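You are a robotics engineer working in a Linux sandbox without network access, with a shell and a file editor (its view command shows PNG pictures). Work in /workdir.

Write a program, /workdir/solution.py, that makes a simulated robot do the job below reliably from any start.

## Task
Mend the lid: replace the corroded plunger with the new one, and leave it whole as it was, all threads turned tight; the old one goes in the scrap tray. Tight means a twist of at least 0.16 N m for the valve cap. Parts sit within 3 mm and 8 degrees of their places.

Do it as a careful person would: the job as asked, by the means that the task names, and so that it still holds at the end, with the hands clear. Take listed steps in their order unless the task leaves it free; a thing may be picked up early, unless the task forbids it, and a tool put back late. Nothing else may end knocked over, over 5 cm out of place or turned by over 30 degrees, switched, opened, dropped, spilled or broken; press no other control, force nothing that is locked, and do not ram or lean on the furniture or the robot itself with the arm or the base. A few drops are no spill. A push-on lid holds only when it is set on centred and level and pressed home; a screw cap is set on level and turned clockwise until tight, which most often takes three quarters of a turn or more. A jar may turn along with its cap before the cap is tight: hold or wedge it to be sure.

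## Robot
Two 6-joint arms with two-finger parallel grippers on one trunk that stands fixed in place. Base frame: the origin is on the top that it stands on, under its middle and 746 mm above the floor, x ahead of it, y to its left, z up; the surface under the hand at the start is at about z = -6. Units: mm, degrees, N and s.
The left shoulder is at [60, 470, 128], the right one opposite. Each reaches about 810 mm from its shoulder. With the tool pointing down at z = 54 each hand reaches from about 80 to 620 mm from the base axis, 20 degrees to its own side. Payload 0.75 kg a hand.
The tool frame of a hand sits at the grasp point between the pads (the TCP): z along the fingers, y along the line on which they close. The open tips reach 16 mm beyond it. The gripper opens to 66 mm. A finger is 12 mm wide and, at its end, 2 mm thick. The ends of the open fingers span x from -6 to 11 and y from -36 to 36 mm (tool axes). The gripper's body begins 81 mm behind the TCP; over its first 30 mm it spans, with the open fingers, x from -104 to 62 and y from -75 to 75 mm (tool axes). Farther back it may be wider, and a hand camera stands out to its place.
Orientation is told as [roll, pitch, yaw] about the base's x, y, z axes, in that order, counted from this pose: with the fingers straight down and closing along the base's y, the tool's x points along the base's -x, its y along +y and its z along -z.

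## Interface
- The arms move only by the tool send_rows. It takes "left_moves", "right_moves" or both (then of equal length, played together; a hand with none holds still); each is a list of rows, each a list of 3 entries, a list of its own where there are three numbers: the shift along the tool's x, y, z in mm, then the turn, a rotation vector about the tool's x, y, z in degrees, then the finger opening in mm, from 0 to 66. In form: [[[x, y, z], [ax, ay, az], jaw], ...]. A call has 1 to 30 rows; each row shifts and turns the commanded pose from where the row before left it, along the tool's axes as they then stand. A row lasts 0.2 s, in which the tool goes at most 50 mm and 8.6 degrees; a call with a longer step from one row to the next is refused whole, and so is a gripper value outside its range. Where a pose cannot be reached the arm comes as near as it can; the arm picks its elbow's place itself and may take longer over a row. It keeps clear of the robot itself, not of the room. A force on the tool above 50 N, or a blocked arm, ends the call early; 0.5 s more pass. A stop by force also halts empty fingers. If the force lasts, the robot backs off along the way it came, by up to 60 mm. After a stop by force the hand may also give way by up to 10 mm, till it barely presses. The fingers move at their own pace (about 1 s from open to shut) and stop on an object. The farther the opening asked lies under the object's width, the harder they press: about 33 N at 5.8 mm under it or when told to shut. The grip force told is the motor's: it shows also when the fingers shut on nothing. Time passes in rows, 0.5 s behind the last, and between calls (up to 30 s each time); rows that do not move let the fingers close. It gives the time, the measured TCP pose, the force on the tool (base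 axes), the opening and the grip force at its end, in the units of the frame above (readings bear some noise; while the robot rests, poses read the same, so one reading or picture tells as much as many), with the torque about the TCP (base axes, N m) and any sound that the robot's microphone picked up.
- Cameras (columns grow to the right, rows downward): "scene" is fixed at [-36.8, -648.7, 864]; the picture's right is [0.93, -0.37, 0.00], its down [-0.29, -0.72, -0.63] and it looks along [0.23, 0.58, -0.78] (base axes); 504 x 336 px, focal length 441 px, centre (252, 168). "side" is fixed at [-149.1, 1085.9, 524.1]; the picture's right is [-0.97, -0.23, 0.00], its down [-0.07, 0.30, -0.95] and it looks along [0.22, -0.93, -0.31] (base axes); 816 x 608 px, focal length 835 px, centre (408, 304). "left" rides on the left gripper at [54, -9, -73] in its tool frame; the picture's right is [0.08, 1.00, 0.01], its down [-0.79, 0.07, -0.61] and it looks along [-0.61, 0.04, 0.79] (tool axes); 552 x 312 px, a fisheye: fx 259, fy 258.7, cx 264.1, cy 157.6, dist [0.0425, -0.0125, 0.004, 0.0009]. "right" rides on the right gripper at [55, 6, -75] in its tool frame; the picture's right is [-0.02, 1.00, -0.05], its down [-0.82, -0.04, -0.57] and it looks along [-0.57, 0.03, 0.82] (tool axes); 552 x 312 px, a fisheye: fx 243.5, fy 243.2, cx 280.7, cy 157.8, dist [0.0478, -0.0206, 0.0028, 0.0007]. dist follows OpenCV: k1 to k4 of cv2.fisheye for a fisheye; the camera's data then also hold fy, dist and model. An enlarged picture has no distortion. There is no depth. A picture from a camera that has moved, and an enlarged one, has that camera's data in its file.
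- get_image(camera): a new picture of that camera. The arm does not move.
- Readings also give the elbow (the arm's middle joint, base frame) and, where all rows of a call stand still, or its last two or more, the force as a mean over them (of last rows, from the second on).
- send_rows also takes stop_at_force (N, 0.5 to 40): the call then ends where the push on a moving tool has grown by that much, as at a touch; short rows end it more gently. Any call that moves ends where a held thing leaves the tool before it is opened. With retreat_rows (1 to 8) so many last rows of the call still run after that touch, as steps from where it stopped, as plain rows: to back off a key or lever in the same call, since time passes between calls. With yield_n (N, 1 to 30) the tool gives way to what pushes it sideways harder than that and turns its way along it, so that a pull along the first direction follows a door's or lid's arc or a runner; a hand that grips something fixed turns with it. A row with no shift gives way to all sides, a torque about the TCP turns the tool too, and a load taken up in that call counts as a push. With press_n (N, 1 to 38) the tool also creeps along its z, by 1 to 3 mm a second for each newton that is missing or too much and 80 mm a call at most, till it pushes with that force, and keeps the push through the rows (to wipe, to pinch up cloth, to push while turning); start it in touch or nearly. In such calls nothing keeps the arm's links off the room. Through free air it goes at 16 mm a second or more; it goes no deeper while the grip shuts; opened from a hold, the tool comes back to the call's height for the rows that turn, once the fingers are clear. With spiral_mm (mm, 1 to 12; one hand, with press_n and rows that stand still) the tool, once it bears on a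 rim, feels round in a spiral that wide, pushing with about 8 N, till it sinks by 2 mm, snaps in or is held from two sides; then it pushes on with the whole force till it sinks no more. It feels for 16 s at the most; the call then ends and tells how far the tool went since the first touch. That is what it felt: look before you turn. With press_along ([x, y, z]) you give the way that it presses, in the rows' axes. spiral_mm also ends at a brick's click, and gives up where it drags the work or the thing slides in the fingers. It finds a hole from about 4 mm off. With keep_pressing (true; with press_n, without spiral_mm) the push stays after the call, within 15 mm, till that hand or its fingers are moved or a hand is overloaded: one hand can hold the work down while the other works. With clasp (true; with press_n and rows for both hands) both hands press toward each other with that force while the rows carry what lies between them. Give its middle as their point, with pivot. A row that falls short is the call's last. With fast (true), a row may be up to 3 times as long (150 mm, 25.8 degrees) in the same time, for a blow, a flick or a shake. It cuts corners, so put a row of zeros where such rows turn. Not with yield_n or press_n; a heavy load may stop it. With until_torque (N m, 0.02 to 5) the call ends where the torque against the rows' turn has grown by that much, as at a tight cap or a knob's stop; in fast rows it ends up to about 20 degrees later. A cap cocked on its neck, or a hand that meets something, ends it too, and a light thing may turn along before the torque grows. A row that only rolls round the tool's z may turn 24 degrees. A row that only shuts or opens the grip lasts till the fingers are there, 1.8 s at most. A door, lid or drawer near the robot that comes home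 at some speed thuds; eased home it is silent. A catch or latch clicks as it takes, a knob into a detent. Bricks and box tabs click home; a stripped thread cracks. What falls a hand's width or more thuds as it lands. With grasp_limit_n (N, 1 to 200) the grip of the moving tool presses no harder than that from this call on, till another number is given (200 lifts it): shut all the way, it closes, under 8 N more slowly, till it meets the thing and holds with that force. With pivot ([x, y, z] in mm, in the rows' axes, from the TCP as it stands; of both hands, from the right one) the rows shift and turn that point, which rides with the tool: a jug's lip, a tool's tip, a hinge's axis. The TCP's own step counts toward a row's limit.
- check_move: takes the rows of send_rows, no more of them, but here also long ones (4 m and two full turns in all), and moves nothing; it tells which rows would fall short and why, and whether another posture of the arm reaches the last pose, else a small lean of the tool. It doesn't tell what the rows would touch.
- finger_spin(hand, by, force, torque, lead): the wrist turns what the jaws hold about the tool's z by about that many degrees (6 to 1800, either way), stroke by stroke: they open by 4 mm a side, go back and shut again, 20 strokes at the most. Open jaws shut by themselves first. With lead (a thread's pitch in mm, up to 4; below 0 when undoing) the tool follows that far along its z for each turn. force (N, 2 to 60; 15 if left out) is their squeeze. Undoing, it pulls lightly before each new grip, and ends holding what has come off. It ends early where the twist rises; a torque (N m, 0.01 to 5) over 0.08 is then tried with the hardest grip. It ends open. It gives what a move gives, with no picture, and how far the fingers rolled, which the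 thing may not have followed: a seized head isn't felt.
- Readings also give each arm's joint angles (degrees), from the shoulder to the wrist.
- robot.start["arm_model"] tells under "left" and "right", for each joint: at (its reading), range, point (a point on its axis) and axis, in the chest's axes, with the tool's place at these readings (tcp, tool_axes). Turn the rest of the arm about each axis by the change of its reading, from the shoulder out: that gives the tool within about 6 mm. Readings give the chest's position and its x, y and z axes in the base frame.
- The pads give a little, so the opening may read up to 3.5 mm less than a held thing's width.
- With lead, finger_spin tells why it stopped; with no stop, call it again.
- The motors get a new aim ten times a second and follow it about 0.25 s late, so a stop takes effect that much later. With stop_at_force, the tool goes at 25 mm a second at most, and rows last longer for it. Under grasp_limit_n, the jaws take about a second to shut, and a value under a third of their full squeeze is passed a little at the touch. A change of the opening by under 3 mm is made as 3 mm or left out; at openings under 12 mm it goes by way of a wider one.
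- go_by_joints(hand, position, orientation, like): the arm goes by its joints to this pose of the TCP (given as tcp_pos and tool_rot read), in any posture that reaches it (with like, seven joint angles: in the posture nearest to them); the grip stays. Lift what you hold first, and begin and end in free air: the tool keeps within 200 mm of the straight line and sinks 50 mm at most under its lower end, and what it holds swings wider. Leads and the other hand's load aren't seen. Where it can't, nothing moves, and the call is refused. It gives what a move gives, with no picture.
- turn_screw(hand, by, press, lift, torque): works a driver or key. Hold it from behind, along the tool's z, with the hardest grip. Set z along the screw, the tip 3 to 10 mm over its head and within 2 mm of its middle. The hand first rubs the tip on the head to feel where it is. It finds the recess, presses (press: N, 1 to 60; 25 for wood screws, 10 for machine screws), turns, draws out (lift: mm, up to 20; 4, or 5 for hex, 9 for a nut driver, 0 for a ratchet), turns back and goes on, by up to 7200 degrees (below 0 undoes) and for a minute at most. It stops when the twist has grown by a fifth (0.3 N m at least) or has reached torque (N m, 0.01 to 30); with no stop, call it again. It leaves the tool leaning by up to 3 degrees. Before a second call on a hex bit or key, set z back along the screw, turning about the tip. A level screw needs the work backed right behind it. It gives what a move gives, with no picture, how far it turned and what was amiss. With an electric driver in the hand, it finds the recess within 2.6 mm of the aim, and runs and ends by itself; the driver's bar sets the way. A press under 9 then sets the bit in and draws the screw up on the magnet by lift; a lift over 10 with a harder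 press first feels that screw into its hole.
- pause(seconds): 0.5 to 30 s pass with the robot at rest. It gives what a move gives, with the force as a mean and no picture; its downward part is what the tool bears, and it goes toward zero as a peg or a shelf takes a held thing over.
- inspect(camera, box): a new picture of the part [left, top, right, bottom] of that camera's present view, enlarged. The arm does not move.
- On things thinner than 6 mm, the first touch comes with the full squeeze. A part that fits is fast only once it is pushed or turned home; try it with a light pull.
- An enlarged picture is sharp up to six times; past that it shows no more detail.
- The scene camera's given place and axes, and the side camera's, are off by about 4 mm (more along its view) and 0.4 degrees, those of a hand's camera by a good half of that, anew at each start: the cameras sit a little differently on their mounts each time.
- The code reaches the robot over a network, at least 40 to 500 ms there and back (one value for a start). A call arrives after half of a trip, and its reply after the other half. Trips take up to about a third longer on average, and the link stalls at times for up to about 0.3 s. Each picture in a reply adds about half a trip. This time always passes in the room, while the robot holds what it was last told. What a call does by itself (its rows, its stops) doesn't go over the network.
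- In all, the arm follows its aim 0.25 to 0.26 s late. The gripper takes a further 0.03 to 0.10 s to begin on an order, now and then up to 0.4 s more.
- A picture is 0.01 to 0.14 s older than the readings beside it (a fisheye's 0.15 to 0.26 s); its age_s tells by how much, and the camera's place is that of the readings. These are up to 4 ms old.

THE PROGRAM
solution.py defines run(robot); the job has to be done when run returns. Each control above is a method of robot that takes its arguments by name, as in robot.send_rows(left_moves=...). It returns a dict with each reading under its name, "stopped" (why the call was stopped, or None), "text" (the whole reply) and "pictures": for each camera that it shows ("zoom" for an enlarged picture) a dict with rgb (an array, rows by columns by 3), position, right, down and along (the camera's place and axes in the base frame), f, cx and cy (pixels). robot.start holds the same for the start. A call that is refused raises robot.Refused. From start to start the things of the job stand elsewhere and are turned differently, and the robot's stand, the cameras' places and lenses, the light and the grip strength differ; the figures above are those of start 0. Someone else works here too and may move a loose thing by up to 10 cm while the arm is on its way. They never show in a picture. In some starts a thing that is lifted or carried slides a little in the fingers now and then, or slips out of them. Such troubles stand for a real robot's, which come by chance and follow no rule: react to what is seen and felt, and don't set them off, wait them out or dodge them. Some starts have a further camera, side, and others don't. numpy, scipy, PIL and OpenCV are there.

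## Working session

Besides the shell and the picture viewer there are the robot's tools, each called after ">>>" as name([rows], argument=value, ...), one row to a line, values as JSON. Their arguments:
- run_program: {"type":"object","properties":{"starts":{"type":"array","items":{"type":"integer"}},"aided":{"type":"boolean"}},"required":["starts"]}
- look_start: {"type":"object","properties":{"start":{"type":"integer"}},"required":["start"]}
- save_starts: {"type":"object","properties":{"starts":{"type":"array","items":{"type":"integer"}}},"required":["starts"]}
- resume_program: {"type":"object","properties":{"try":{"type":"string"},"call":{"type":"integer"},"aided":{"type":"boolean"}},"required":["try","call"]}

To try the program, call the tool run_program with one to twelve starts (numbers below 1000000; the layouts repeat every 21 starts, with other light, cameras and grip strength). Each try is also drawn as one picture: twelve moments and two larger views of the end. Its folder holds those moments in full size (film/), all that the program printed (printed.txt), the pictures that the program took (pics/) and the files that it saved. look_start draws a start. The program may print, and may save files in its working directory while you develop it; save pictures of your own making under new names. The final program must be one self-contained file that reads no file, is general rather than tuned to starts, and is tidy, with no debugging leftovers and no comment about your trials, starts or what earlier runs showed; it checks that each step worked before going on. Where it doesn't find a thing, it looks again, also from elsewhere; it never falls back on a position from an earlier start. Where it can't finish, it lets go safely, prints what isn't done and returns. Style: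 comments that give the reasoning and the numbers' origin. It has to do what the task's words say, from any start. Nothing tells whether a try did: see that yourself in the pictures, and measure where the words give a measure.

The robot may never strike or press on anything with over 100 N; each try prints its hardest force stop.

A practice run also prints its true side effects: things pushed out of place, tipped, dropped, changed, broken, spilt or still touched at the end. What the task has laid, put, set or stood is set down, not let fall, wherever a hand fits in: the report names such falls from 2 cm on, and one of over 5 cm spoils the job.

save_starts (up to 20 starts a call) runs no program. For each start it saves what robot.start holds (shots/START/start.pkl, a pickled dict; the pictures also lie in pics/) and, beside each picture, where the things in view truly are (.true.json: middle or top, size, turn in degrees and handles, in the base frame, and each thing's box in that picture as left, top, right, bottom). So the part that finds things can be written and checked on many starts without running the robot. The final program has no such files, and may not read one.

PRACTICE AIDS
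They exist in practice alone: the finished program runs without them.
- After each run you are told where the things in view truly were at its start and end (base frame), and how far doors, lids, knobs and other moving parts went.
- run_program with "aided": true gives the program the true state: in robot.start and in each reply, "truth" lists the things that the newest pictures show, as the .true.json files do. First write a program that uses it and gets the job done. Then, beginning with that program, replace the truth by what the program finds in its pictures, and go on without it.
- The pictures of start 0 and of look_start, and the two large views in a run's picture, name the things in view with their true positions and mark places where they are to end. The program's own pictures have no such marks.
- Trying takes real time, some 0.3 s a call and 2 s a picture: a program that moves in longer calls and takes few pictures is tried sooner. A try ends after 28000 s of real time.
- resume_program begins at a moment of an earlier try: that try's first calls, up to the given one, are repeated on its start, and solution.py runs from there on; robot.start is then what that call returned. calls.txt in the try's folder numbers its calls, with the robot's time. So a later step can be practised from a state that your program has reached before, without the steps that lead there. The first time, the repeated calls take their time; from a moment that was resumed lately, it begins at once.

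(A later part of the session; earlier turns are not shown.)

```bash
cd /workdir && cat src/50_bench.py
```

```text
class Bench:
    """What is known of the things on the table, and how to learn more."""

    def __init__(self, robot):
        self.hands = [Hand(robot, "left"), Hand(robot, "right")]
        self.hand = None                 # the one at work; the other is parked
        self.cameras = [FixedCamera(robot, name) for name in ("scene", "side") if name in robot.start["pictures"]]
        self.table, self.lid, self.tray = Table(), None, None
        # A plunger's head, 14 above its foot and 13 high, rests on the seat, and the cap goes over that head.
        self.cap = Part("valve cap", CAP, BRASS, SEAT_TOP + 13, NUT_TOP, VALVE)
        self.old = Part("corroded plunger", PLUNGER, VERDIGRIS, SEAT_TOP, SEAT_TOP - 14, VALVE)
        self.new = Part("new plunger", PLUNGER, BRASS, SEAT_TOP, SEAT_TOP - 14, LOST)
        self.parts = [self.cap, self.old, self.new]

    def valve(self, height=SEAT_TOP):
        return self.lid.at([VALVE_X, 0, height])

    def on_valve(self, part, rise=0.0):
        return Pose(part.shape, self.valve(part.home) + rise * UP, self.lid.rot, self.lid.scale)

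    def lid_shape(self):
        """The lid with what is on its valve. That may sit higher or lower, so only its upright edges count."""
        for part in self.parts:
            if part.place == VALVE:
                return LID + Shape(part.shape.pieces, []).moved(VALVE_X, part.home)
        return LID + SEAT_MOUTH

    def hand_for(self, *points):
        """The hand that reaches the first point, and if it can be the others too; of two such, the nearer one."""
        return min(self.hands, key=lambda hand: ([not hand.serves(p) for p in points], norm(points[0] - hand.shoulder)))

    def use(self, hand):
        self.hand = hand
        for other in self.hands:
            if other is not hand:
                other.park()
        if not hand.trued:
            self.true_up(hand)
        return hand

    def lookouts(self):
        """Cameras to search with, one after the other: the fixed ones, then each hand's from several places."""
        for hand in sorted(self.hands, key=lambda hand: -abs(hand.pos[1])):
            hand.park()
        yield from self.cameras
        for hand in self.hands:
            for side, yaw in ((290, 0), (140, 0), (0, 0), (0, 180), (140, 180), (290, 180)):
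                hand.travel([190.0 if yaw else 140.0, -side * hand.sign, 210.0], yaw)
                yield hand
            hand.park()

    def lid_from(self, camera, view, scales):
        """The lid, if this camera's whole view shows it and an enlarged picture bears that out."""
        for rim in rims(view, MIDDLE, HALF, scales):
            close = camera.look(rim.pos + 15 * UP, 110)
            score, lid = lid_on(close, rim, self.lid_shape())
            dbg('lid_from', round(score, 2), lid.pos, lid.scale, pic=(close, lid))
            if score > 0.45:
                return lid
        return None

    def find_lid(self):
        for camera in self.lookouts():
            view = camera.look()
            self.table.see(view, MIDDLE[2])
            lid = self.lid_from(camera, view, [self.lid.scale] if self.lid else [0.9, 0.95, 1.0, 1.05, 1.1])
            if lid:   # size and distance look alike, but it has to lie on the table
                lid = lid.slid(view.eye, (MIDDLE[2] - view.eye[2]) / (lid.pos[2] - view.eye[2]))
                self.lid = Pose(LID, lid.pos, turn(bearing(lid.rot[:, 0]) * UP), (self.lid or lid).scale)
                return
        raise Trouble("no camera shows the lid")

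    def view_lid(self, hand, back=90.0, height=230.0):
        """Look at the whole lid from this far back along the arm; it need not be just where it was thought to be."""
        for attempt in range(2):
            if attempt:
                self.find_lid()
                for other in self.hands:
                    other.park()
            yaw = hand.azimuth(self.lid.pos)
            pos = self.lid.pos * FLAT - back * heading(yaw) + height * UP
            pos[0] = np.clip(pos[0], 140.0, 250.0)   # between the trunk and the leaflet
            while norm(pos + 200 * UP - hand.shoulder) > 585:
                pos -= 5.0 * heading(hand.azimuth(pos))
            hand.travel(pos, yaw)
            whole = hand.snap()
            lid = self.lid_from(hand, hand.view_of(whole), [self.lid.scale])
            if lid:
                self.lid = lid
                return whole
        raise Trouble(f"the {hand.hand} hand's camera does not show the lid")

    def true_up(self, hand):
        """Measure the wrist's skew and the lid's size: from two places, the lid has to look level and unmoved."""
        shots = []
        for back, height in ((90.0, 230.0), (20.0, 115.0)):
            whole = self.view_lid(hand, back, height)
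            shots.append((hand.q, hand.pos, hand.rot_read, whole,
                          self.lid.carried(-hand.pos @ hand.rot - hand.eye, hand.rot.T)))
        hand.find_eye()
        doubt = 0.004 if any(other.trued for other in self.hands) else 0.03   # in the size known so far

        def lids(guess):
            hand.skew = guess[:3]
            return [seen.slid(0.0, guess[3]).nudged(hand.eye).carried(pos, hand.correction(q) @ read)
                    for q, pos, read, _, seen in shots]

        def misfit(guess):   # each term over its scatter: 0.3 degrees of tilt, 0.5 mm, 3 degrees of roll
            far, near = lids(guess)
            return np.r_[far.rot[:2, 2] / 0.005, near.rot[:2, 2] / 0.005, (far.pos - near.pos) / 0.5,
                         guess[2] / 3.0, (guess[3] - 1.0) / doubt]

        self.lid = lids(least_squares(misfit, np.r_[hand.skew, 1.0]).x)[1]
        hand.level, hand.trued = self.lid.pos[2], True
        self.table.see(hand.view_of(shots[0][3]), hand.level)
        dbg('trued', hand.hand, hand.skew, self.lid.scale * 150, self.lid.pos, truth=True)

    def watch_lid(self):
        """Follow the lid with the working hand's camera from near the valve. Returns the view."""
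        view = self.hand.look(self.lid.at([VALVE_X / 2, 0, 20]), 100)
        lid = Pose(self.lid_shape(), self.lid.pos * FLAT + self.hand.level * UP,
                   turn(bearing(self.lid.rot[:, 0]) * UP), self.lid.scale)
        lid = best(lid.nudged(0, yaw * UP, self.valve()).search(view, grid((20, 2), (20, 2), (0, 1)), 2.0)
                   for yaw in range(-30, 31, 6))[1]
        lid = lid.fit(view, [3, 3, 3, 0.3, 0.3, 3], (8, 6, 4, 3, 2))
        dbg('lid', round(lid_score(view, lid), 2), lid.pos, 'valve', lid.at([VALVE_X, 0, SEAT_TOP]), 'yaw %.1f' % bearing(lid.rot[:, 0]), np.degrees(lid.rot[:2, 2]), pic=(view, lid), truth=True)
        if lid_score(view, lid) < 0.33:
            raise LidMoved("the lid is not where it was")
        self.lid = lid
        return view

    def rise_of(self, part, view):
        """How far the part stands above its home on the valve, or None if it is not on the valve."""
        top = self.on_valve(part).as_(Shape([], [ring for ring in part.shape.rings if ring[2] > part.height - 2]))
        found = top.search(view, grid((0.9, 0.3), (0.9, 0.3), (5, 0.4)) + 3 * UP, 0.3)[1]
        ray = unit(found.at(part.height * UP) - view.eye)   # seen along this ray, a shift aside looks like a rise
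        shift = found.pos - top.pos
        rise = shift[2] - ray[2] * (shift[:2] @ ray[:2]) / (ray[:2] @ ray[:2])
        dbg('rise', part.name, round(found.score(view), 2), round(rise, 2), shift, pic=(view, found))
        return rise if found.score(view) > 0.45 else None

    def find_tray(self):
        for camera in self.lookouts():
            self.tray = tray_in(camera.look(), MIDDLE[2], self.lid.as_(self.lid_shape()))
            dbg('tray', self.tray)
            if self.tray is not None:
                return
        raise Trouble("no camera shows the scrap tray")

    def may_be(self, part, pose):
        """Whether a sighting can be the part: on the table or in the tray, and not something else that is known."""
        point = pose.middle()
        others = [other.pose.middle() for other in self.parts if other is not part and other.place == TABLE]
        if any(norm((point - other) * FLAT) < 20 for other in others + part.vain):
            return False
        if norm((point - self.lid.pos) * FLAT) < 65 * self.lid.scale:
            return False
        return point[0] < 280 or self.table.to_bare[self.table.at(point)] < 15   # not a drawing on the leaflet

    def find(self, part):
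        """Search the whole table. The part is a few pixels wide, so each view is gone through in enlarged tiles."""
        tiles, doubtful = MIDDLE + grid((130, 130), (300, 150), (0, 1)), []
        for camera in self.lookouts():
            whole = camera.look()
            self.table.see(whole, MIDDLE[2])
            cells = MIDDLE + grid((HALF[0] - 25, 20), (HALF[1] - 60, 20), (0, 1))
            cells, found = cells[whole.tones(cells)[1]], []
            for _ in range(8):
                if len(cells) > 10:
                    view = camera.look(max(tiles, key=lambda tile: (norm(cells - tile) < 150).sum()), 150)
                    cells = cells[~np.all([view.tones(cells + way)[1] for way in 25 * heading(np.arange(0, 360, 90))], 0)]
                    found += [pair for pair in sight(view, part, self.lid.scale, MIDDLE, HALF) if self.may_be(part, pair[1])]
                    if best(found)[0] > 0.55:
                        break
            closer = []
            for score, pose in sorted(found, key=lambda pair: -pair[0])[:3]:
                if score > 0.25 and best(closer)[0] < 0.5:
                    view = camera.look(pose.middle(), 50)
                    closer += sight(view, part, self.lid.scale, pose.middle() * FLAT + MIDDLE * UP, (40, 40))
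                    dbg('find', part.name, round(score, 2), pose.pos, [round(c[0], 2) for c in closer], pic=(view, best(closer)[1]))
            doubtful += [pair for pair in closer if self.may_be(part, pair[1])]
            if best(doubtful)[0] > 0.42:
                break
        score, part.pose = best(doubtful)
        if score < 0.3:
            part.vain = []
            raise Trouble(f"no camera shows the {part.name}")
        part.place = TABLE

    def spot(self, part, floor=0.0):
        """Measure the part's pose on the table with the working hand's camera, from close by."""
        hand, point = self.hand, part.pose.middle()
        view = hand.look(point, 50)
        score, pose = best(sight(view, part, self.lid.scale, point * FLAT + (hand.level + floor) * UP, (50, 50)))
        dbg('spot', part.name, round(score, 2), pose and pose.middle(), pose and pose.rot[:, 2], 'level %.1f' % hand.level, pic=(view, pose), truth=True)
        if score < 0.27:
            part.place = LOST
            part.vain.append(point)
            raise Trouble(f"the {part.name} is not where it was")
        part.pose = pose

    def crowding(self, part, pos, yaw, lean):
        """How cramped a hand is that comes for the part in this pose: 0 where it has room."""
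        balls = hand_balls(part.opening)
        points, radii = pos + balls[:, :3] @ tool_axes(yaw, lean).T, balls[:, 3]
        heights, cells, scale = points[:, 2] - radii - self.lid.pos[2], self.table.at(points), self.lid.scale
        low = np.maximum(self.table.to_thing[cells] - self.table.to_bare[cells] - radii, heights - 25)   # as the tray
        known = [(self.lid.pos, 75 * scale, 12), (self.lid.pos, 50 * scale, 62)]
        known += [(other.pose.middle(), other.height / 2 + 5, other.height + 3)
                  for other in self.parts if other is not part and other.place == TABLE]
        for middle, radius, top in known:
            low = np.minimum(low, np.maximum(norm((points - middle) * FLAT) - radius - radii, heights - top))
        # The trunk, measured in pictures: a foot in three steps, then a pole that leans back.
        axis = np.outer(np.maximum(points[:, 2] - 125, 0), [-0.42, 0, 0])
        trunk = norm((points - axis) * FLAT) - np.interp(heights, [55, 60, 75, 80, 125, 135], [55, 42, 42, 33, 33, 20])
        tall = np.minimum(trunk, self.table.to_tall[cells]) - radii
        return 2.0 * max(0.0, 5.0 - low.min()) + 2.0 * max(0.0, 15.0 - tall.min()) + 8.0 * max(0.0, 3.0 - tall.min())
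```

```bash
cd /workdir && cat src/60_job.py; cat dev/tail.py; cat dev/build.sh
```

```text
class Job(Bench):
    """The repair itself."""

    SWEEP = 150.0   # the wrist rolls this far either way from its middle; its stops are at 175
    TIGHT = 0.3     # N m: nearly twice the 0.16 that is asked, as the reading scatters by 0.04

    def __init__(self, robot):
        super().__init__(robot)
        self.press = 10.0   # N on the cap while it turns: the table's friction then holds the lid
        self.tight = False

    def do(self):
        self.find_lid()
        self.find_tray()
        self.find(self.new)
        self.bring(self.cap, TABLE)
        self.bring(self.old, TRAY)
        self.bring(self.new, VALVE)
        for attempt in range(3):
            self.bring(self.cap, VALVE)
            try:
                return self.tighten()
            except Trouble as trouble:
                self.recover(self.cap, trouble)
        raise Trouble("the valve cap does not come tight")

    def bring(self, part, goal):
        """Move a part to its goal step by step. Each step starts from where the part has been seen to be."""
        troubles = 0
        for _ in range(30):
            if part.place == goal:
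                return
            dbg('==', part.name, part.place, '->', goal)
            try:
                if part.place == LOST:
                    self.trace(part)
                elif part.place == VALVE:
                    self.take_off(part)
                elif part.place != HELD:
                    self.pick(part)
                elif goal == TABLE or not self.can_deliver(part):
                    self.set_down(part)
                elif goal == TRAY:
                    self.scrap(part)
                else:
                    self.put_on(part)
            except Trouble as trouble:
                troubles += 1
                if troubles > 7:
                    raise
                self.recover(part, trouble)
        raise Trouble(f"the {part.name} cannot be got {goal}")

    def recover(self, part, trouble):
        """Back off after a step that failed, keeping hold of a part that is still in the fingers."""
        print("Trying again:", trouble)
        hand = self.hand
        if hand.held is None or part.place != HELD or hand.width < 4:
            hand.release()
            part.place = LOST if part.place == HELD else part.place
        hand.glide(hand.over(hand.pos), step=10.0)
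        if isinstance(trouble, LidMoved):
            self.view_lid(hand)

    def destination(self, part):
        return self.tray if part is self.old else self.valve()

    def can_deliver(self, part):
        """The hand has to reach, and what goes on the valve has to point along the fingers, within 15 degrees."""
        return self.hand.serves(self.destination(part)) and (part is self.old or self.hand.held.rot[2, 2] < -0.966)

    def trace(self, part):
        """Look for a part that is gone. If it fell, it may have landed on the valve."""
        if part.pose is None:
            hand = self.use(self.hand if self.hand.serves(self.valve()) else self.hand_for(self.valve()))
            hand.travel(hand.over(self.valve()), self.yaw_at_valve(part))
            hand.fingers(OPEN)
            if self.rise_of(part, self.watch_lid()) is not None:
                part.place = VALVE
                return
        self.find(part)

    def easiest_yaw(self, part, pos, dislike):
        """The yaw at which the working hand has most room at pos; dislike(yaw) decides among equals."""
        for yaw in sorted(range(0, 360, 10), key=lambda yaw: self.crowding(part, pos, yaw, 0.0) + dislike(yaw)):
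            if self.hand.serves(pos, yaw):
                return yaw
        raise Trouble(f"the {self.hand.hand} arm does not reach {pos.round()}")

    def yaw_at_valve(self, part):
        """With the lid lying across the picture, the fingers hide least of it."""
        pos, across = self.valve() + 20 * UP, self.lid.rot[:, 0]
        return self.easiest_yaw(part, pos, lambda yaw: 5 * abs(heading(yaw) @ across) + abs(self.hand.roll(pos, yaw)) / 40)

    def choose_grip(self, part, pose, hands, first_look=False, most=np.inf):
        """The best way to take the part from the table, as (cost, hand, yaw, lean).

        The gripper clears the table from a lean of -40 to one of 50, so one grip can turn a part by a right
        angle: from its side onto its foot, or from its head onto its side. Other grips only move it."""
        axis, ways = pose.rot[:, 2], []
        for yaw in np.arange(0.0, 360.0, 15.0) if abs(axis[2]) > 0.7 else bearing(axis) + np.arange(0.0, 360.0, 90.0):
            for lean in (0.0, -20.0, 25.0, -40.0, 50.0):
                held = axis @ tool_axes(yaw, lean)
                if first_look or axis[2] > 0.7 or part is self.old:
                    cost = 15.0 + abs(lean) / 2 if lean else 0.0
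                elif axis[2] < -0.7:
                    cost = 0.0 if abs(lean) > 30 else 8.0 + abs(lean)
                else:
                    cost = 0.0 if abs(held[1]) < 0.7 and -45 < lean_for(held) < 55 else 8.0 + abs(lean) / 2
                cost += 20.0 * abs(held[1])   # end to end only where a finger cannot get beside it
                if cost < most:
                    pos = part.tcp_for(pose, yaw, lean)
                    cost += self.crowding(part, pos, yaw, lean)
                    ways += [(cost + extra + abs(hand.roll(pos, yaw)) / 100
                              - 3.0 * (abs(wrap(yaw - hand.yaw)) < 8 and lean == hand.lean), hand, yaw, lean, pos)
                             for hand, extra in hands]
        for cost, hand, yaw, lean, pos in sorted(ways, key=lambda way: way[0]):
            if cost < most and hand.serves(pos, yaw, lean):
                return cost, hand, yaw, lean
        return most, None, 0.0, 0.0

    def pick(self, part):
        """Take a part from the table. It is looked at afresh at each stop, as someone may have moved it."""
        hands = [(hand, 12.0 * (not hand.serves(self.destination(part))) + norm(part.pose.pos - hand.shoulder) / 100)
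                 for hand in self.hands]
        for look in range(5):
            cost, hand, yaw, lean = self.choose_grip(part, part.pose, hands, first_look=look == 0, most=150.0)
            dbg('plan', round(cost, 1), hand and hand.hand, yaw, lean)
            if hand is None:
                part.place = LOST
                raise Trouble(f"no hand can get at the {part.name}")
            if look and hand is self.hand and abs(wrap(yaw - hand.yaw)) < 8 and lean == hand.lean:
                break
            self.use(hand).jaw = OPEN
            hand.travel(part.tcp_for(part.pose, yaw, lean) + 40 * UP, yaw, lean)
            self.spot(part)
            if part is self.old and self.in_tray(part):
                part.place = TRAY
                return
            if lean < 30:
                self.table.see(hand.look(), hand.level, part.pose)
        across = np.ptp(part.pose.hull() @ tool_axes(yaw, lean)[:, 1])
        hand.jaw = min(max(part.opening, across + 18.0), OPEN)
        hand.settle(part.tcp_for(part.pose, yaw, lean) + (part.radius + 12) * UP, yaw, lean, within=1.0)
        self.spot(part)
        pos, lying = part.tcp_for(part.pose, yaw, lean), abs(part.pose.rot[2, 2]) < 0.7
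        if norm((pos - hand.pos) * FLAT) > 8:
            raise Trouble(f"the {part.name} has moved")
        hand.settle(pos + 7 * UP, step=5.0)
        if lying and hand.lower(pos - 6 * UP):   # the fingertips have to get under its middle: feel for the table
            pos[2] = hand.pos[2] + 1.0
        hand.settle(pos, step=3.0)
        hand.grip(part.pose)
        part.place, part.pose = HELD, None
        hand.glide(hand.pos + 30 * UP, step=6.0)
        hand.check_load()

    def choose_spot(self, part, lean):
        """Where and at what yaw to put the held part down, so that it can well be taken again: (TCP, yaw, pose)."""
        hand, taker = self.hand, self.hand_for(self.destination(part))
        taker = hand if hand.serves(self.destination(part)) else taker
        spots = MIDDLE * FLAT + hand.level * UP + grid((140, 20), (340, 20), (0, 1))
        room = np.minimum(self.table.to_thing[self.table.at(spots)], norm(spots - self.lid.pos) - 75 * self.lid.scale)
        for other in self.parts:
            if other.place == TABLE:
                room = np.minimum(room, norm(spots - other.pose.middle()) - 35)
        costs = np.maximum(50 - room, 0) / 2 + norm(spots - self.destination(part)) / 50
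        lowest, choice = 60.0, None
        for spot, cost in sorted(zip(spots[room > 22], costs[room > 22]), key=lambda pair: pair[1]):
            for roll in (0, -30, 30, -60, 60, -90, 90, -120, 120, -145, 145):
                yaw = hand.azimuth(spot) - roll
                pose = hand.held.carried(0.0, tool_axes(yaw, lean))
                pos = spot - pose.middle() * FLAT - pose.hull()[:, 2].min() * UP
                total = cost + self.crowding(part, pos, yaw, lean)
                if total < lowest - 1 and hand.serves(pos, yaw, lean):
                    total += max(self.choose_grip(part, pose.nudged(pos), [(taker, 0.0)], most=8.0)[0] - 2, 0) * 4
                    if total < lowest:
                        lowest, choice = total, (pos, yaw, pose.nudged(pos))
            if cost > lowest - 1:
                break
        dbg('spot for', part.name, lowest, choice and choice[:2], lean)
        if choice is None:
            raise Trouble(f"there is no room to put the {part.name} down")
        return choice

    def set_down(self, part):
        """Put the held part on the table: on its foot if the wrist can lean so, otherwise on its side."""
        axis = self.hand.held.rot[:, 2]
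        lean = lean_for(axis) if abs(axis[1]) < 0.7 else 0.0
        if not -48 < lean < 58:
            lean = np.clip((lean + 175.0) % 180.0 - 85.0, -40.0, 50.0)
        pos, yaw, pose = self.choose_spot(part, lean)
        self.hand.travel(pos + 20 * UP, yaw, lean)
        self.let_down(part, pose.middle(), 0.0)

    def let_down(self, part, point, floor):
        """Lower the held part at point till it touches, let go, and see where it stays."""
        hand, upright = self.hand, self.hand.held.carried(0.0, self.hand.rot).rot[2, 2] > 0.9
        hand.check_load()
        lean = np.clip(lean_for(hand.held.rot[:, 2]), -48.0, 58.0) if upright and not floor else hand.lean
        pose = hand.held.carried(0.0, tool_axes(hand.yaw, lean))
        pos = (point - pose.middle()) * FLAT + (hand.level + floor - pose.hull()[:, 2].min()) * UP
        hand.settle(pos + 8 * UP, lean=lean, within=1.0, step=5.0)
        if not hand.lower(pos - 14 * UP, step=1.5):
            raise Trouble(f"the {part.name} touches nothing where it should")
        dbg('touch', hand.pos - pos, truth=True)
        part.place, part.pose = TABLE, hand.held.carried(hand.pos, hand.rot)
        hand.release()
        hand.glide(hand.pos + 35 * UP, step=6.0)
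        hand.fingers(OPEN)
        self.spot(part, floor)

    def in_tray(self, part):
        """Whether the hand's camera shows the tray's red round the part."""
        view, middle = self.hand.look(), part.pose.middle()
        tray = tray_in(view, self.hand.level, self.lid)
        tones, seen = view.tones(middle + 20 * heading(np.arange(0, 360, 10.0)))
        dbg('in tray', tray, middle, (tones[seen] @ RED > 0.37).mean(), seen.sum())
        return tray is not None and norm(tray - middle) < 75 and (tones[seen] @ RED > 0.37).sum() > 0.45 * seen.sum()

    def scrap(self, part):
        hand = self.hand
        for _ in range(4):   # the tray may have been moved: follow it till the hand is over its middle
            yaw = self.easiest_yaw(part, self.tray + 45 * UP, lambda yaw: abs(wrap(yaw - hand.yaw)) / 40)
            hand.travel(hand.over(self.tray), yaw)
            tray = tray_in(hand.look(), hand.level, self.lid)
            dbg('tray', tray, truth=True)
            if tray is None:
                self.set_down(part)
                return self.find_tray()
            moved, self.tray = norm((tray - self.tray) * FLAT), tray
            if moved < 15:
                break
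        hand.glide(self.tray + 65 * UP, step=15.0)
        self.let_down(part, self.tray, 4.0)   # the tray's floor is 4 thick
        if self.in_tray(part):
            part.place = TRAY

    def grip_on_valve(self, part, yaw):
        """Bring the open fingers round the part on the valve. Returns the part's pose."""
        hand = self.hand
        hand.jaw = part.opening if part is self.cap else OPEN
        if norm(hand.pos - self.valve(part.home + part.height)) < 15:   # they are round it already
            hand.spin(hand.roll(hand.pos, yaw) - hand.roll(hand.pos, hand.yaw))
        else:
            hand.travel(self.valve(part.home + part.height) + 40 * UP, yaw)
            self.watch_lid()
            hand.settle(self.valve(part.home + part.height) + 24 * UP, yaw, within=1.0)
        rise = self.rise_of(part, self.watch_lid())
        if rise is None:
            part.place = LOST
            raise Trouble(f"the {part.name} is not on the valve")
        if part is self.cap:   # 1 mm off the wrist's axis, so that it turns true and is still well on the pads
            pose = self.on_valve(part, rise)
            pos = pose.at(UP * part.height) - tool_axes(yaw, 0.0) @ [1.0, 0.0, -1.0]
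        else:                  # with the fingertips 4 mm above the seat, or they would take the seat
            pose = self.on_valve(part)
            pos = self.valve() - tool_axes(yaw, 0.0) @ [2.5, 0.0, TIP + 4.0]
        hand.jaw = part.opening
        hand.settle(pos, yaw, step=4.0)
        return pose

    def lifts_free(self, part):
        """Lift the gripped part by 6 mm and see that the lid stays down; if not, put it back and let go."""
        hand, pos, before = self.hand, self.hand.pos, self.valve()[2]
        hand.settle(pos + 6 * UP, within=1.0, step=2.0)
        self.watch_lid()
        if self.valve()[2] - before < 3.0:
            return True
        hand.glide(pos, step=2.0, gain=0.0)
        hand.release()
        return False

    def take_off(self, part):
        hand = self.use(self.hand_for(self.valve(), self.destination(part)))
        if part is self.cap:
            self.unscrew()
        else:
            hand.grip(self.grip_on_valve(part, self.yaw_at_valve(part)))
            if not self.lifts_free(part):
                raise Trouble(f"the lid comes up with the {part.name}")
        part.place, part.pose = HELD, None
        hand.glide(hand.pos + (part.mouth - part.home + 4) * UP, step=3.0)
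        hand.check_load()

    def lid_turned(self, before):
        """Whether the lid has gone round with the cap. If so it is turned back, and pressed harder from now on."""
        self.watch_lid()
        angle = wrap(bearing(self.lid.rot[:, 0]) - bearing(before.rot[:, 0]))
        if abs(angle) > 6:
            self.hand.spin(angle, 4.0)
            self.press = min(self.press + 6.0, 28.0)
        return abs(angle) > 6

    def unscrew(self):
        """Turn the cap off in strokes. Its thread has under three turns, so four strokes should free it."""
        hand, strokes = self.hand, 0
        for _ in range(12):
            hand.grip(self.grip_on_valve(self.cap, hand.azimuth(self.valve()) - self.SWEEP))
            hand.push(self.press)
            hand.spin(-20.0, 4.0)
            dbg('break', hand.twist, truth=True)
            if strokes or not self.lid_turned(self.lid):
                hand.spin(20.0 - 2 * self.SWEEP, 12.0)
                strokes += 1
            dbg('stroke', strokes, hand.pos, hand.twist, hand.width, truth=True)
            hand.push(0.0)
            if strokes < 4:
                hand.release()
            elif self.lifts_free(self.cap):
                return
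        raise Trouble("the valve cap does not come off")

    def put_on(self, part):
        """Lower the held part onto the valve. The camera judges its place along the tool's x least well,
        so if it lands on the rim, the next tries lie a little to either side along that axis."""
        hand, yaw = self.hand, self.yaw_at_valve(part)

        def tcp(height, aside=0.0):
            axes = tool_axes(yaw, lean_for(hand.held.rot[:, 2]))
            return self.valve(height) + aside * heading(yaw) - axes @ hand.held.pos

        hand.travel(tcp(part.mouth + 22), yaw)
        self.watch_lid()
        for aside in (0.0, 0.0, 1.8, -1.8):
            hand.settle(tcp(part.mouth + 12), yaw, lean_for(hand.held.rot[:, 2]), within=1.0)
            self.watch_lid()
            hand.check_load()
            if not self.can_deliver(part):
                return
            hand.settle(tcp(part.mouth + 5, aside), yaw, lean_for(hand.held.rot[:, 2]), within=0.5, step=3.0)
            dbg('aligned', hand.pos - tcp(part.mouth + 5, aside), truth=True)
            hand.lower(tcp(part.home - 5, aside))
            dbg('down', hand.pos - tcp(part.home), truth=True)
            if hand.pos[2] < tcp(part.home + 7)[2]:
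                break
            hand.glide(hand.pos * FLAT + tcp(part.mouth + 8) * UP, step=3.0)
        else:
            self.set_down(part)   # a new grip may sit better
            raise Trouble(f"the {part.name} does not go onto the valve")
        hand.release()
        part.place = VALVE
        hand.glide(hand.pos + 20 * UP, step=5.0)
        hand.jaw = OPEN
        hand.glide(hand.pos + 5 * UP, lean=0.0, step=2.0)
        rise = self.rise_of(part, self.watch_lid())
        if rise is None:
            part.place = LOST
            raise Trouble(f"the {part.name} did not stay on the valve")

    def twists(self, count):
        """The torque readings after each of so many small clockwise steps."""
        for _ in range(count):
            self.hand.spin(2.5, 2.0)
            yield self.hand.twist

    def tighten(self):
        """Turn the cap on in strokes till it takes the torque, and see that it is right down on its nut."""
        hand = self.use(self.hand if self.hand.serves(self.valve()) else self.hand_for(self.valve()))
        for _ in range(10):
            pose = self.grip_on_valve(self.cap, hand.azimuth(self.valve()) + self.SWEEP)
            idle = np.mean(list(self.twists(4)))   # the wrist's own friction
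            hand.grip(pose)
            lid, tight = self.lid, False
            hand.push(self.press)
            while not tight and hand.roll(hand.pos, hand.yaw) < self.SWEEP - 30:
                left = self.SWEEP - 20 - hand.roll(hand.pos, hand.yaw)
                # The stop acts 0.3 s late, which at 4 degrees a row adds about 0.15 N m.
                stopped = hand.spin(min(left, 70.0), 4.0, until_torque=0.15)
                dbg('turn', round(hand.roll(hand.pos, hand.yaw)), idle, hand.twist, stopped, hand.pos, truth=True)
                if stopped or hand.twist - idle > 0.15:
                    hand.push(self.press)
                    felt = []
                    for twist in self.twists(10):
                        felt.append(twist - idle)
                        if np.mean(felt[-2:]) > self.TIGHT:
                            break
                    # Where the pads or the lid slip first, a steady 0.22 is enough too.
                    tight = np.mean(felt[-2:]) > self.TIGHT or np.mean(felt[-5:]) > 0.22
                    dbg('felt', np.round(felt, 2), tight, truth=True)
                    if not tight and self.lid_turned(lid):
                        break
            hand.push(0.0)
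            hand.release()
            if tight:
                hand.fingers(OPEN)
                rise = self.rise_of(self.cap, self.watch_lid())
                if rise is not None and rise < 2.0:
                    self.tight = True
                    return
                self.bring(self.cap, TABLE)
                raise Trouble("the valve cap jammed before it was down")
        raise Trouble("the valve cap does not take its thread")

    def finish(self):
        """Put down what is still held and take the hands clear."""
        for part in self.parts:
            if part.place == HELD:
                with suppress(Trouble):
                    self.set_down(part)
        for hand in self.hands:
            with suppress(Trouble):
                if hand.jaw == 0:
                    hand.release()
                hand.park()


def run(robot):
    job = Job(robot)
    try:
        job.do()
        print("Done: the new plunger is in, the valve cap is tight, and the corroded plunger is in the scrap tray.")
    except (Trouble, robot.Refused) as trouble:
        print(f"Not done: {trouble}.")
    job.finish()
    if not job.tight:
        print("; ".join(f"the {part.name} is {part.place}" for part in job.parts) + "; the cap has not been tightened.")


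import pickle as _pk, os as _os, traceback as _tb, time as _time
np.set_printoptions(precision=1, suppress=True, linewidth=220)
_G = {}
class Spy:
    def __init__(s, r):
        s.r = r; s.start = r.start; s.Refused = r.Refused; s.truth = {}; s.n = 0; s.t = 0; s.np = 0; s.fresh = False; s.log = []
        s._t(r.start)
    def _t(s, o):
        for t in o.get('truth', []) or []: s.truth[t['name']] = t
    def __getattr__(s, n):
        f = getattr(s.r, n)
        def g(**k):
            o = f(**k); s.n += 1; s._t(o); s.t = o.get('time', s.t); s.np += bool(o.get('pictures'))
            s.log.append((n, k, {a: b for a, b in o.items() if a != 'pictures'}))
            x = [l for l in o['text'].split('\n') if not l.startswith(('left_', 'right_', 'chest', 'time', 'left joints', 'right joints'))] if n == 'send_rows' else []
            if x: dbg('!!', ' / '.join(x)[:220])
            return o
        return g
def dbg(*a, pic=None, truth=False):
    s = _G['spy']; f = _G['f']
    t = ''
    if truth and s.truth:
        T = {k: '%s%s y%d t%d' % (k, np.array(s.truth[n]['centre']).astype(int).tolist(), s.truth[n]['yaw'], s.truth[n]['tilt']) for k, n in (('L', 'aluminium cooker lid'), ('C', 'valve cap'), ('O', 'corroded plunger'), ('N', 'new plunger'), ('T', 'scrap tray')) if n in s.truth}
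        t = ' '.join(v.replace(', ', ',') for k, v in T.items() if _G.get(k) != v); _G.update(T); t = t and '  T: ' + t
    print(s.n, '%.0fs' % s.t, *[round(float(x), 2) if isinstance(x, (float, np.floating)) else x for x in a], t, file=f); f.flush()
    if pic:
        v = pic[0]
        _G['pics'].append((s.n, a[0], cv2.imencode('.png', v.rgb)[1], cv2.imencode('.png', v.clear)[1], v.eye, v.axes, v.focal, v.centre, v.bend,
                           [p and (p.shape.pieces, p.shape.rings, p.shape.lines, p.pos, p.rot, p.scale) for p in pic[1:]], dict(s.truth)))
_run = run
_print = print
def print(*a, **k):
    _print(*a, **k)
    if 'file' not in k: dbg('PRINT', *a)
def run(robot):
    s = _G['spy'] = Spy(robot); _G['f'] = open('dbg.txt', 'w'); _G['pics'] = []; t = _time.process_time()
    try: _run(s)
    except Exception: print(_tb.format_exc()[-900:])
    finally:
        dbg('END', s.np, 'pics, cpu', round(_time.process_time() - t), truth=True)
        _pk.dump(_G['pics'], open('pics.pkl', 'wb')); _pk.dump(s.log, open('calls.pkl', 'wb'))
#!/bin/bash
cd /workdir
if [ "$1" = final ]; then cat src/*.py | grep -v '^ *dbg(' > solution.py; else cat src/*.py $1 dev/tail.py > solution.py; fi
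python -c "import ast;ast.parse(open('/workdir/solution.py').read())"; wc -l solution.py
```

```bash
cd /workdir && wc -l runs/020_start2/dbg.txt; sed -n 150,300p runs/020_start2/dbg.txt | cut -c1-170 | grep -v ' lid ' | head -110
```

```text
252 runs/020_start2/dbg.txt
474 728s aligned [ 0.  -1.8 -1.4]   T: C[164,44,67] y-131 t0
478 734s down [-1.1  2.1 28.5]   T: C[164,48,63] y-131 t1 N[165,46,34] y50 t0
489 744s load [ 3.2 -0.1 30.9] -> [ 3.2 -0.1 30.9] [-0.2  0.3] 0.93 [0.2 0.2 0.3 0.4 0.5 1.  0.5 0.4 0.3 0.1 0.1] 
497 756s aligned [ 0.1 -1.  -0.7]   T: C[168,44,68] y-131 t0
502 763s down [ 0.8 -0.1 28.1]   T: C[166,46,63] y-131 t1 N[166,46,34] y50 t0
503 764s spot for valve cap 2.18 (array([246.2, -17.2,  21. ]), 67.63011189052496) 0.19 
509 773s load [ 3.2 -0.1 30.9] -> [ 3.2 -0.1 30.8] [-0.1  0.1] 0.94 [0.2 0.3 0.3 0.4 0.5 1.  0.5 0.4 0.3 0.1 0.1] 
521 790s touch [-1.2  0.2  1.1]   T: C[242,-19,10] y137 t0
525 795s spot valve cap 0.84 [243.5 -19.7   8.3] [-0.  0.  1.] level -10.0 
525 795s PRINT Trying again: the valve cap does not go onto the valve 
527 799s == valve cap on the table -> on the valve 
527 799s plan 5.1 right 75.0 0.0 
529 801s spot valve cap 0.88 [243.9 -19.9   8.4] [-0.  0.  1.] level -10.0 
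530 801s plan 2.1 right 75.0 0.0 
536 807s spot valve cap 0.86 [243.6 -19.8   8.4] [-0.  0.  1.] level -10.0 
553 829s grip 27.5 28.07 [ 3.1  0.1 32.2] [-0. -0. -1.] 
555 831s load [ 3.1  0.  32.2] -> [ 3.4 -0.1 32.5] [-0.2  0.3] 0.95 [0.3 0.3 0.3 0.4 0.6 0.9 0.5 0.4 0.3 0.1 0.1] 
555 831s == valve cap in a hand -> on the valve 
569 847s load [ 3.4 -0.1 32.5] -> [ 3.4 -0.1 32.7] [-0.4  0.3] 0.9 [0.2 0.2 0.4 0.4 0.6 0.9 0.5 0.4 0.2 0.1 0.1] 
577 857s aligned [ 0.6 -0.4 -0.6]   T: C[166,44,68] y-138 t0
580 862s down [-1.2  1.2 31.6]   T: C[164,46,66] y-138 t1
586 866s load [ 3.4 -0.1 32.7] -> [ 3.4 -0.1 32.6] [-0.4  0.3] 0.91 [0.2 0.2 0.3 0.4 0.6 1.  0.5 0.4 0.2 0.1 0.1] 
594 878s aligned [-1.2 -0.6  1.1]   T: C[165,45,69] y-138 t0
596 881s down [ 0.2  0.9 35.1]   T: C[166,46,69] y-138 t1
605 889s load [ 3.4 -0.1 32.6] -> [ 3.4 -0.2 32.7] [-0.4  0.4] 0.9 [0.2 0.2 0.3 0.4 0.5 0.9 0.5 0.4 0.2 0.1 0.1] 
613 899s aligned [-0.5 -1.4  0. ]   T: C[164,44,69] y-138 t0
616 904s down [-2.2  1.7 33.6]   T: C[163,47,68] y-138 t1
622 909s load [ 3.4 -0.2 32.7] -> [ 3.4 -0.1 32.6] [-0.4  0.3] 0.91 [0.2 0.2 0.3 0.4 0.6 1.  0.5 0.4 0.2 0.2 0.2] 
630 919s aligned [ 1.1 -0.1  0.9]   T: C[168,45,69] y-137 t0
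646 940s down [ 2.4 -0.3  6.9]   T: L[133,59,14] y-21 t0 C[168,45,41] y-137 t0 N[168,45,34] y50 t0
650 945s rise valve cap 0.87 6.6 [0.  0.  6.6] 
659 956s rise valve cap 0.9 5.82 [0.  0.3 6.2] 
671 972s grip 27.2 27.95 [ 2.6 -2.1 30.2] [-0.  0. -1.] 
673 980s turn -71 0.11 0.37 None [165.8  39.5  26.4]   T: L[149,69,14] y-60 t0 C[167,37,41] y146 t0 N[167,36,34] y11 t0
675 983s felt [0.3] True   T: C[167,37,41] y143 t0 N[167,37,34] y11 t0
686 998s lid_from 0.85 [157.3  80.9  -9.4] 1.02 
698 1015s rise valve cap 0.92 6.28 [-0.3  0.3  6.2] 
708 1029s grip 26.6 27.95 [-0.   0.8 34.3] [ 0.  0. -1.] 
710 1038s turn -71 0.13 0.34 None [172.5  42.4  29.5]   T: L[186,75,14] y-114 t0 C[171,41,41] y77 t0 N[171,41,34] y-43 t0
712 1041s felt [0.4] True   T: L[187,74,14] y-115 t0 C[171,41,41] y75 t0 N[171,41,34] y-44 t0
723 1055s lid_from 0.19 [406.7  96.5  -8.2] 1.02 
724 1055s lid_from 0.11 [ -44.9 -104.8   -5.3] 1.02 
725 1055s lid_from 0.17 [382.  -87.3  10.4] 1.02 
731 1065s lid_from 0.25 [391.5 -79.  -28.4] 1.02 
732 1065s lid_from 0.11 [352.2 -32.3  33.1] 1.02 
733 1065s lid_from 0.09 [282.  390.5  26.7] 1.02 
735 1065s lid_from 0.19 [  97.6 -155.6  -10.6] 1.02 
736 1065s lid_from 0.22 [-32.8 459.8 -24.3] 1.02 
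737 1065s lid_from 0.25 [133.9  63.9  -7.6] 1.02 
741 1074s lid_from 0.0 [249.5 152.7 172.8] 1.02 
742 1074s lid_from 0.0 [ 89.4 298.  -10.2] 1.02 
743 1074s lid_from 0.11 [229.7 -55.8  -5.4] 1.02 
747 1079s lid_from 0.0 [337.5 -80.    1.3] 1.02 
748 1079s lid_from 0.04 [ 257.2 -277.3   18.9] 1.02 
749 1079s lid_from 0.22 [  88.6 -187.   -10.2] 1.02 
753 1085s lid_from 0.09 [ 267.2 -453.7  -26.1] 1.02 
754 1085s lid_from 0.16 [ 303.4 -339.3   -9.3] 1.02 
755 1085s lid_from 0.14 [  50.3 -193.8  -48.7] 1.02 
759 1094s lid_from 0.1 [ -70.  -119.   -15.5] 1.02 
760 1094s lid_from 0.17 [-52.  -8. -27.] 1.02 
761 1094s lid_from 0.07 [ 95.7 387.3  27.1] 1.02 
765 1100s lid_from 0.2 [  38.3 -208.4  -36.2] 1.02 
766 1100s lid_from 0.3 [-90.8 -64.3 -38. ] 1.02 
767 1100s lid_from 0.17 [ -7.  -28.   -9.1] 1.02 
771 1105s lid_from 0.19 [  50.9 -187.8  -10.5] 1.02 
772 1105s lid_from 0.16 [  67.9 -333.6   30.8] 1.02 
773 1105s lid_from 0.0 [-49.7 -51.  -50.6] 1.02 
782 1123s lid_from 0.27 [-53.9 119.1 -53. ] 1.02 
783 1123s lid_from 0.12 [ 349.3 -427.9  -36.6] 1.02 
784 1123s lid_from 0.22 [-23.8  18.9 -16.6] 1.02 
788 1129s lid_from 0.0 [407.4 -41.2 -39.6] 1.02 
789 1129s lid_from 0.17 [153.3 390.4   7.9] 1.02 
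790 1129s lid_from 0.0 [333.2 276.4  55. ] 1.02 
794 1134s lid_from 0.12 [ 291.5 -375.5    1.9] 1.02 
795 1134s lid_from 0.19 [ 328.3 -427.2  -72. ] 1.02 
796 1134s lid_from 0.21 [381.1 -76.1  -4.7] 1.02 
800 1144s lid_from 0.17 [-28.   20.1 -20.8] 1.02 
801 1144s lid_from 0.0 [  47.6 -178.3  -24.3] 1.02 
802 1144s lid_from 0.12 [ -51.5 -117.   -11.5] 1.02 
806 1150s lid_from 0.21 [-51.7  60.6 -15.6] 1.02 
807 1150s lid_from 0.16 [132.3 372.7  24.1] 1.02 
808 1150s lid_from 0.13 [ 79.6 364.5  24.8] 1.02 
812 1155s lid_from 0.09 [ 232.  -424.    -4.8] 1.02 
813 1155s lid_from 0.0 [  49.3 -445.7   -4.9] 1.02 
814 1155s lid_from 0.16 [  51.7 -141.7   -7.7] 1.02 
819 1170s PRINT Not done: no camera shows the lid. 
819 1170s PRINT the valve cap is on the valve; the corroded plunger is in the scrap tray; the new plunger is on the valve; the cap has not been tightened. 
819 1170s END 174 pics, cpu 52   T: L[230,-389,25] y76 t147 C[229,-344,14] y-126 t147 N[237,-315,12] y-52 t118
```

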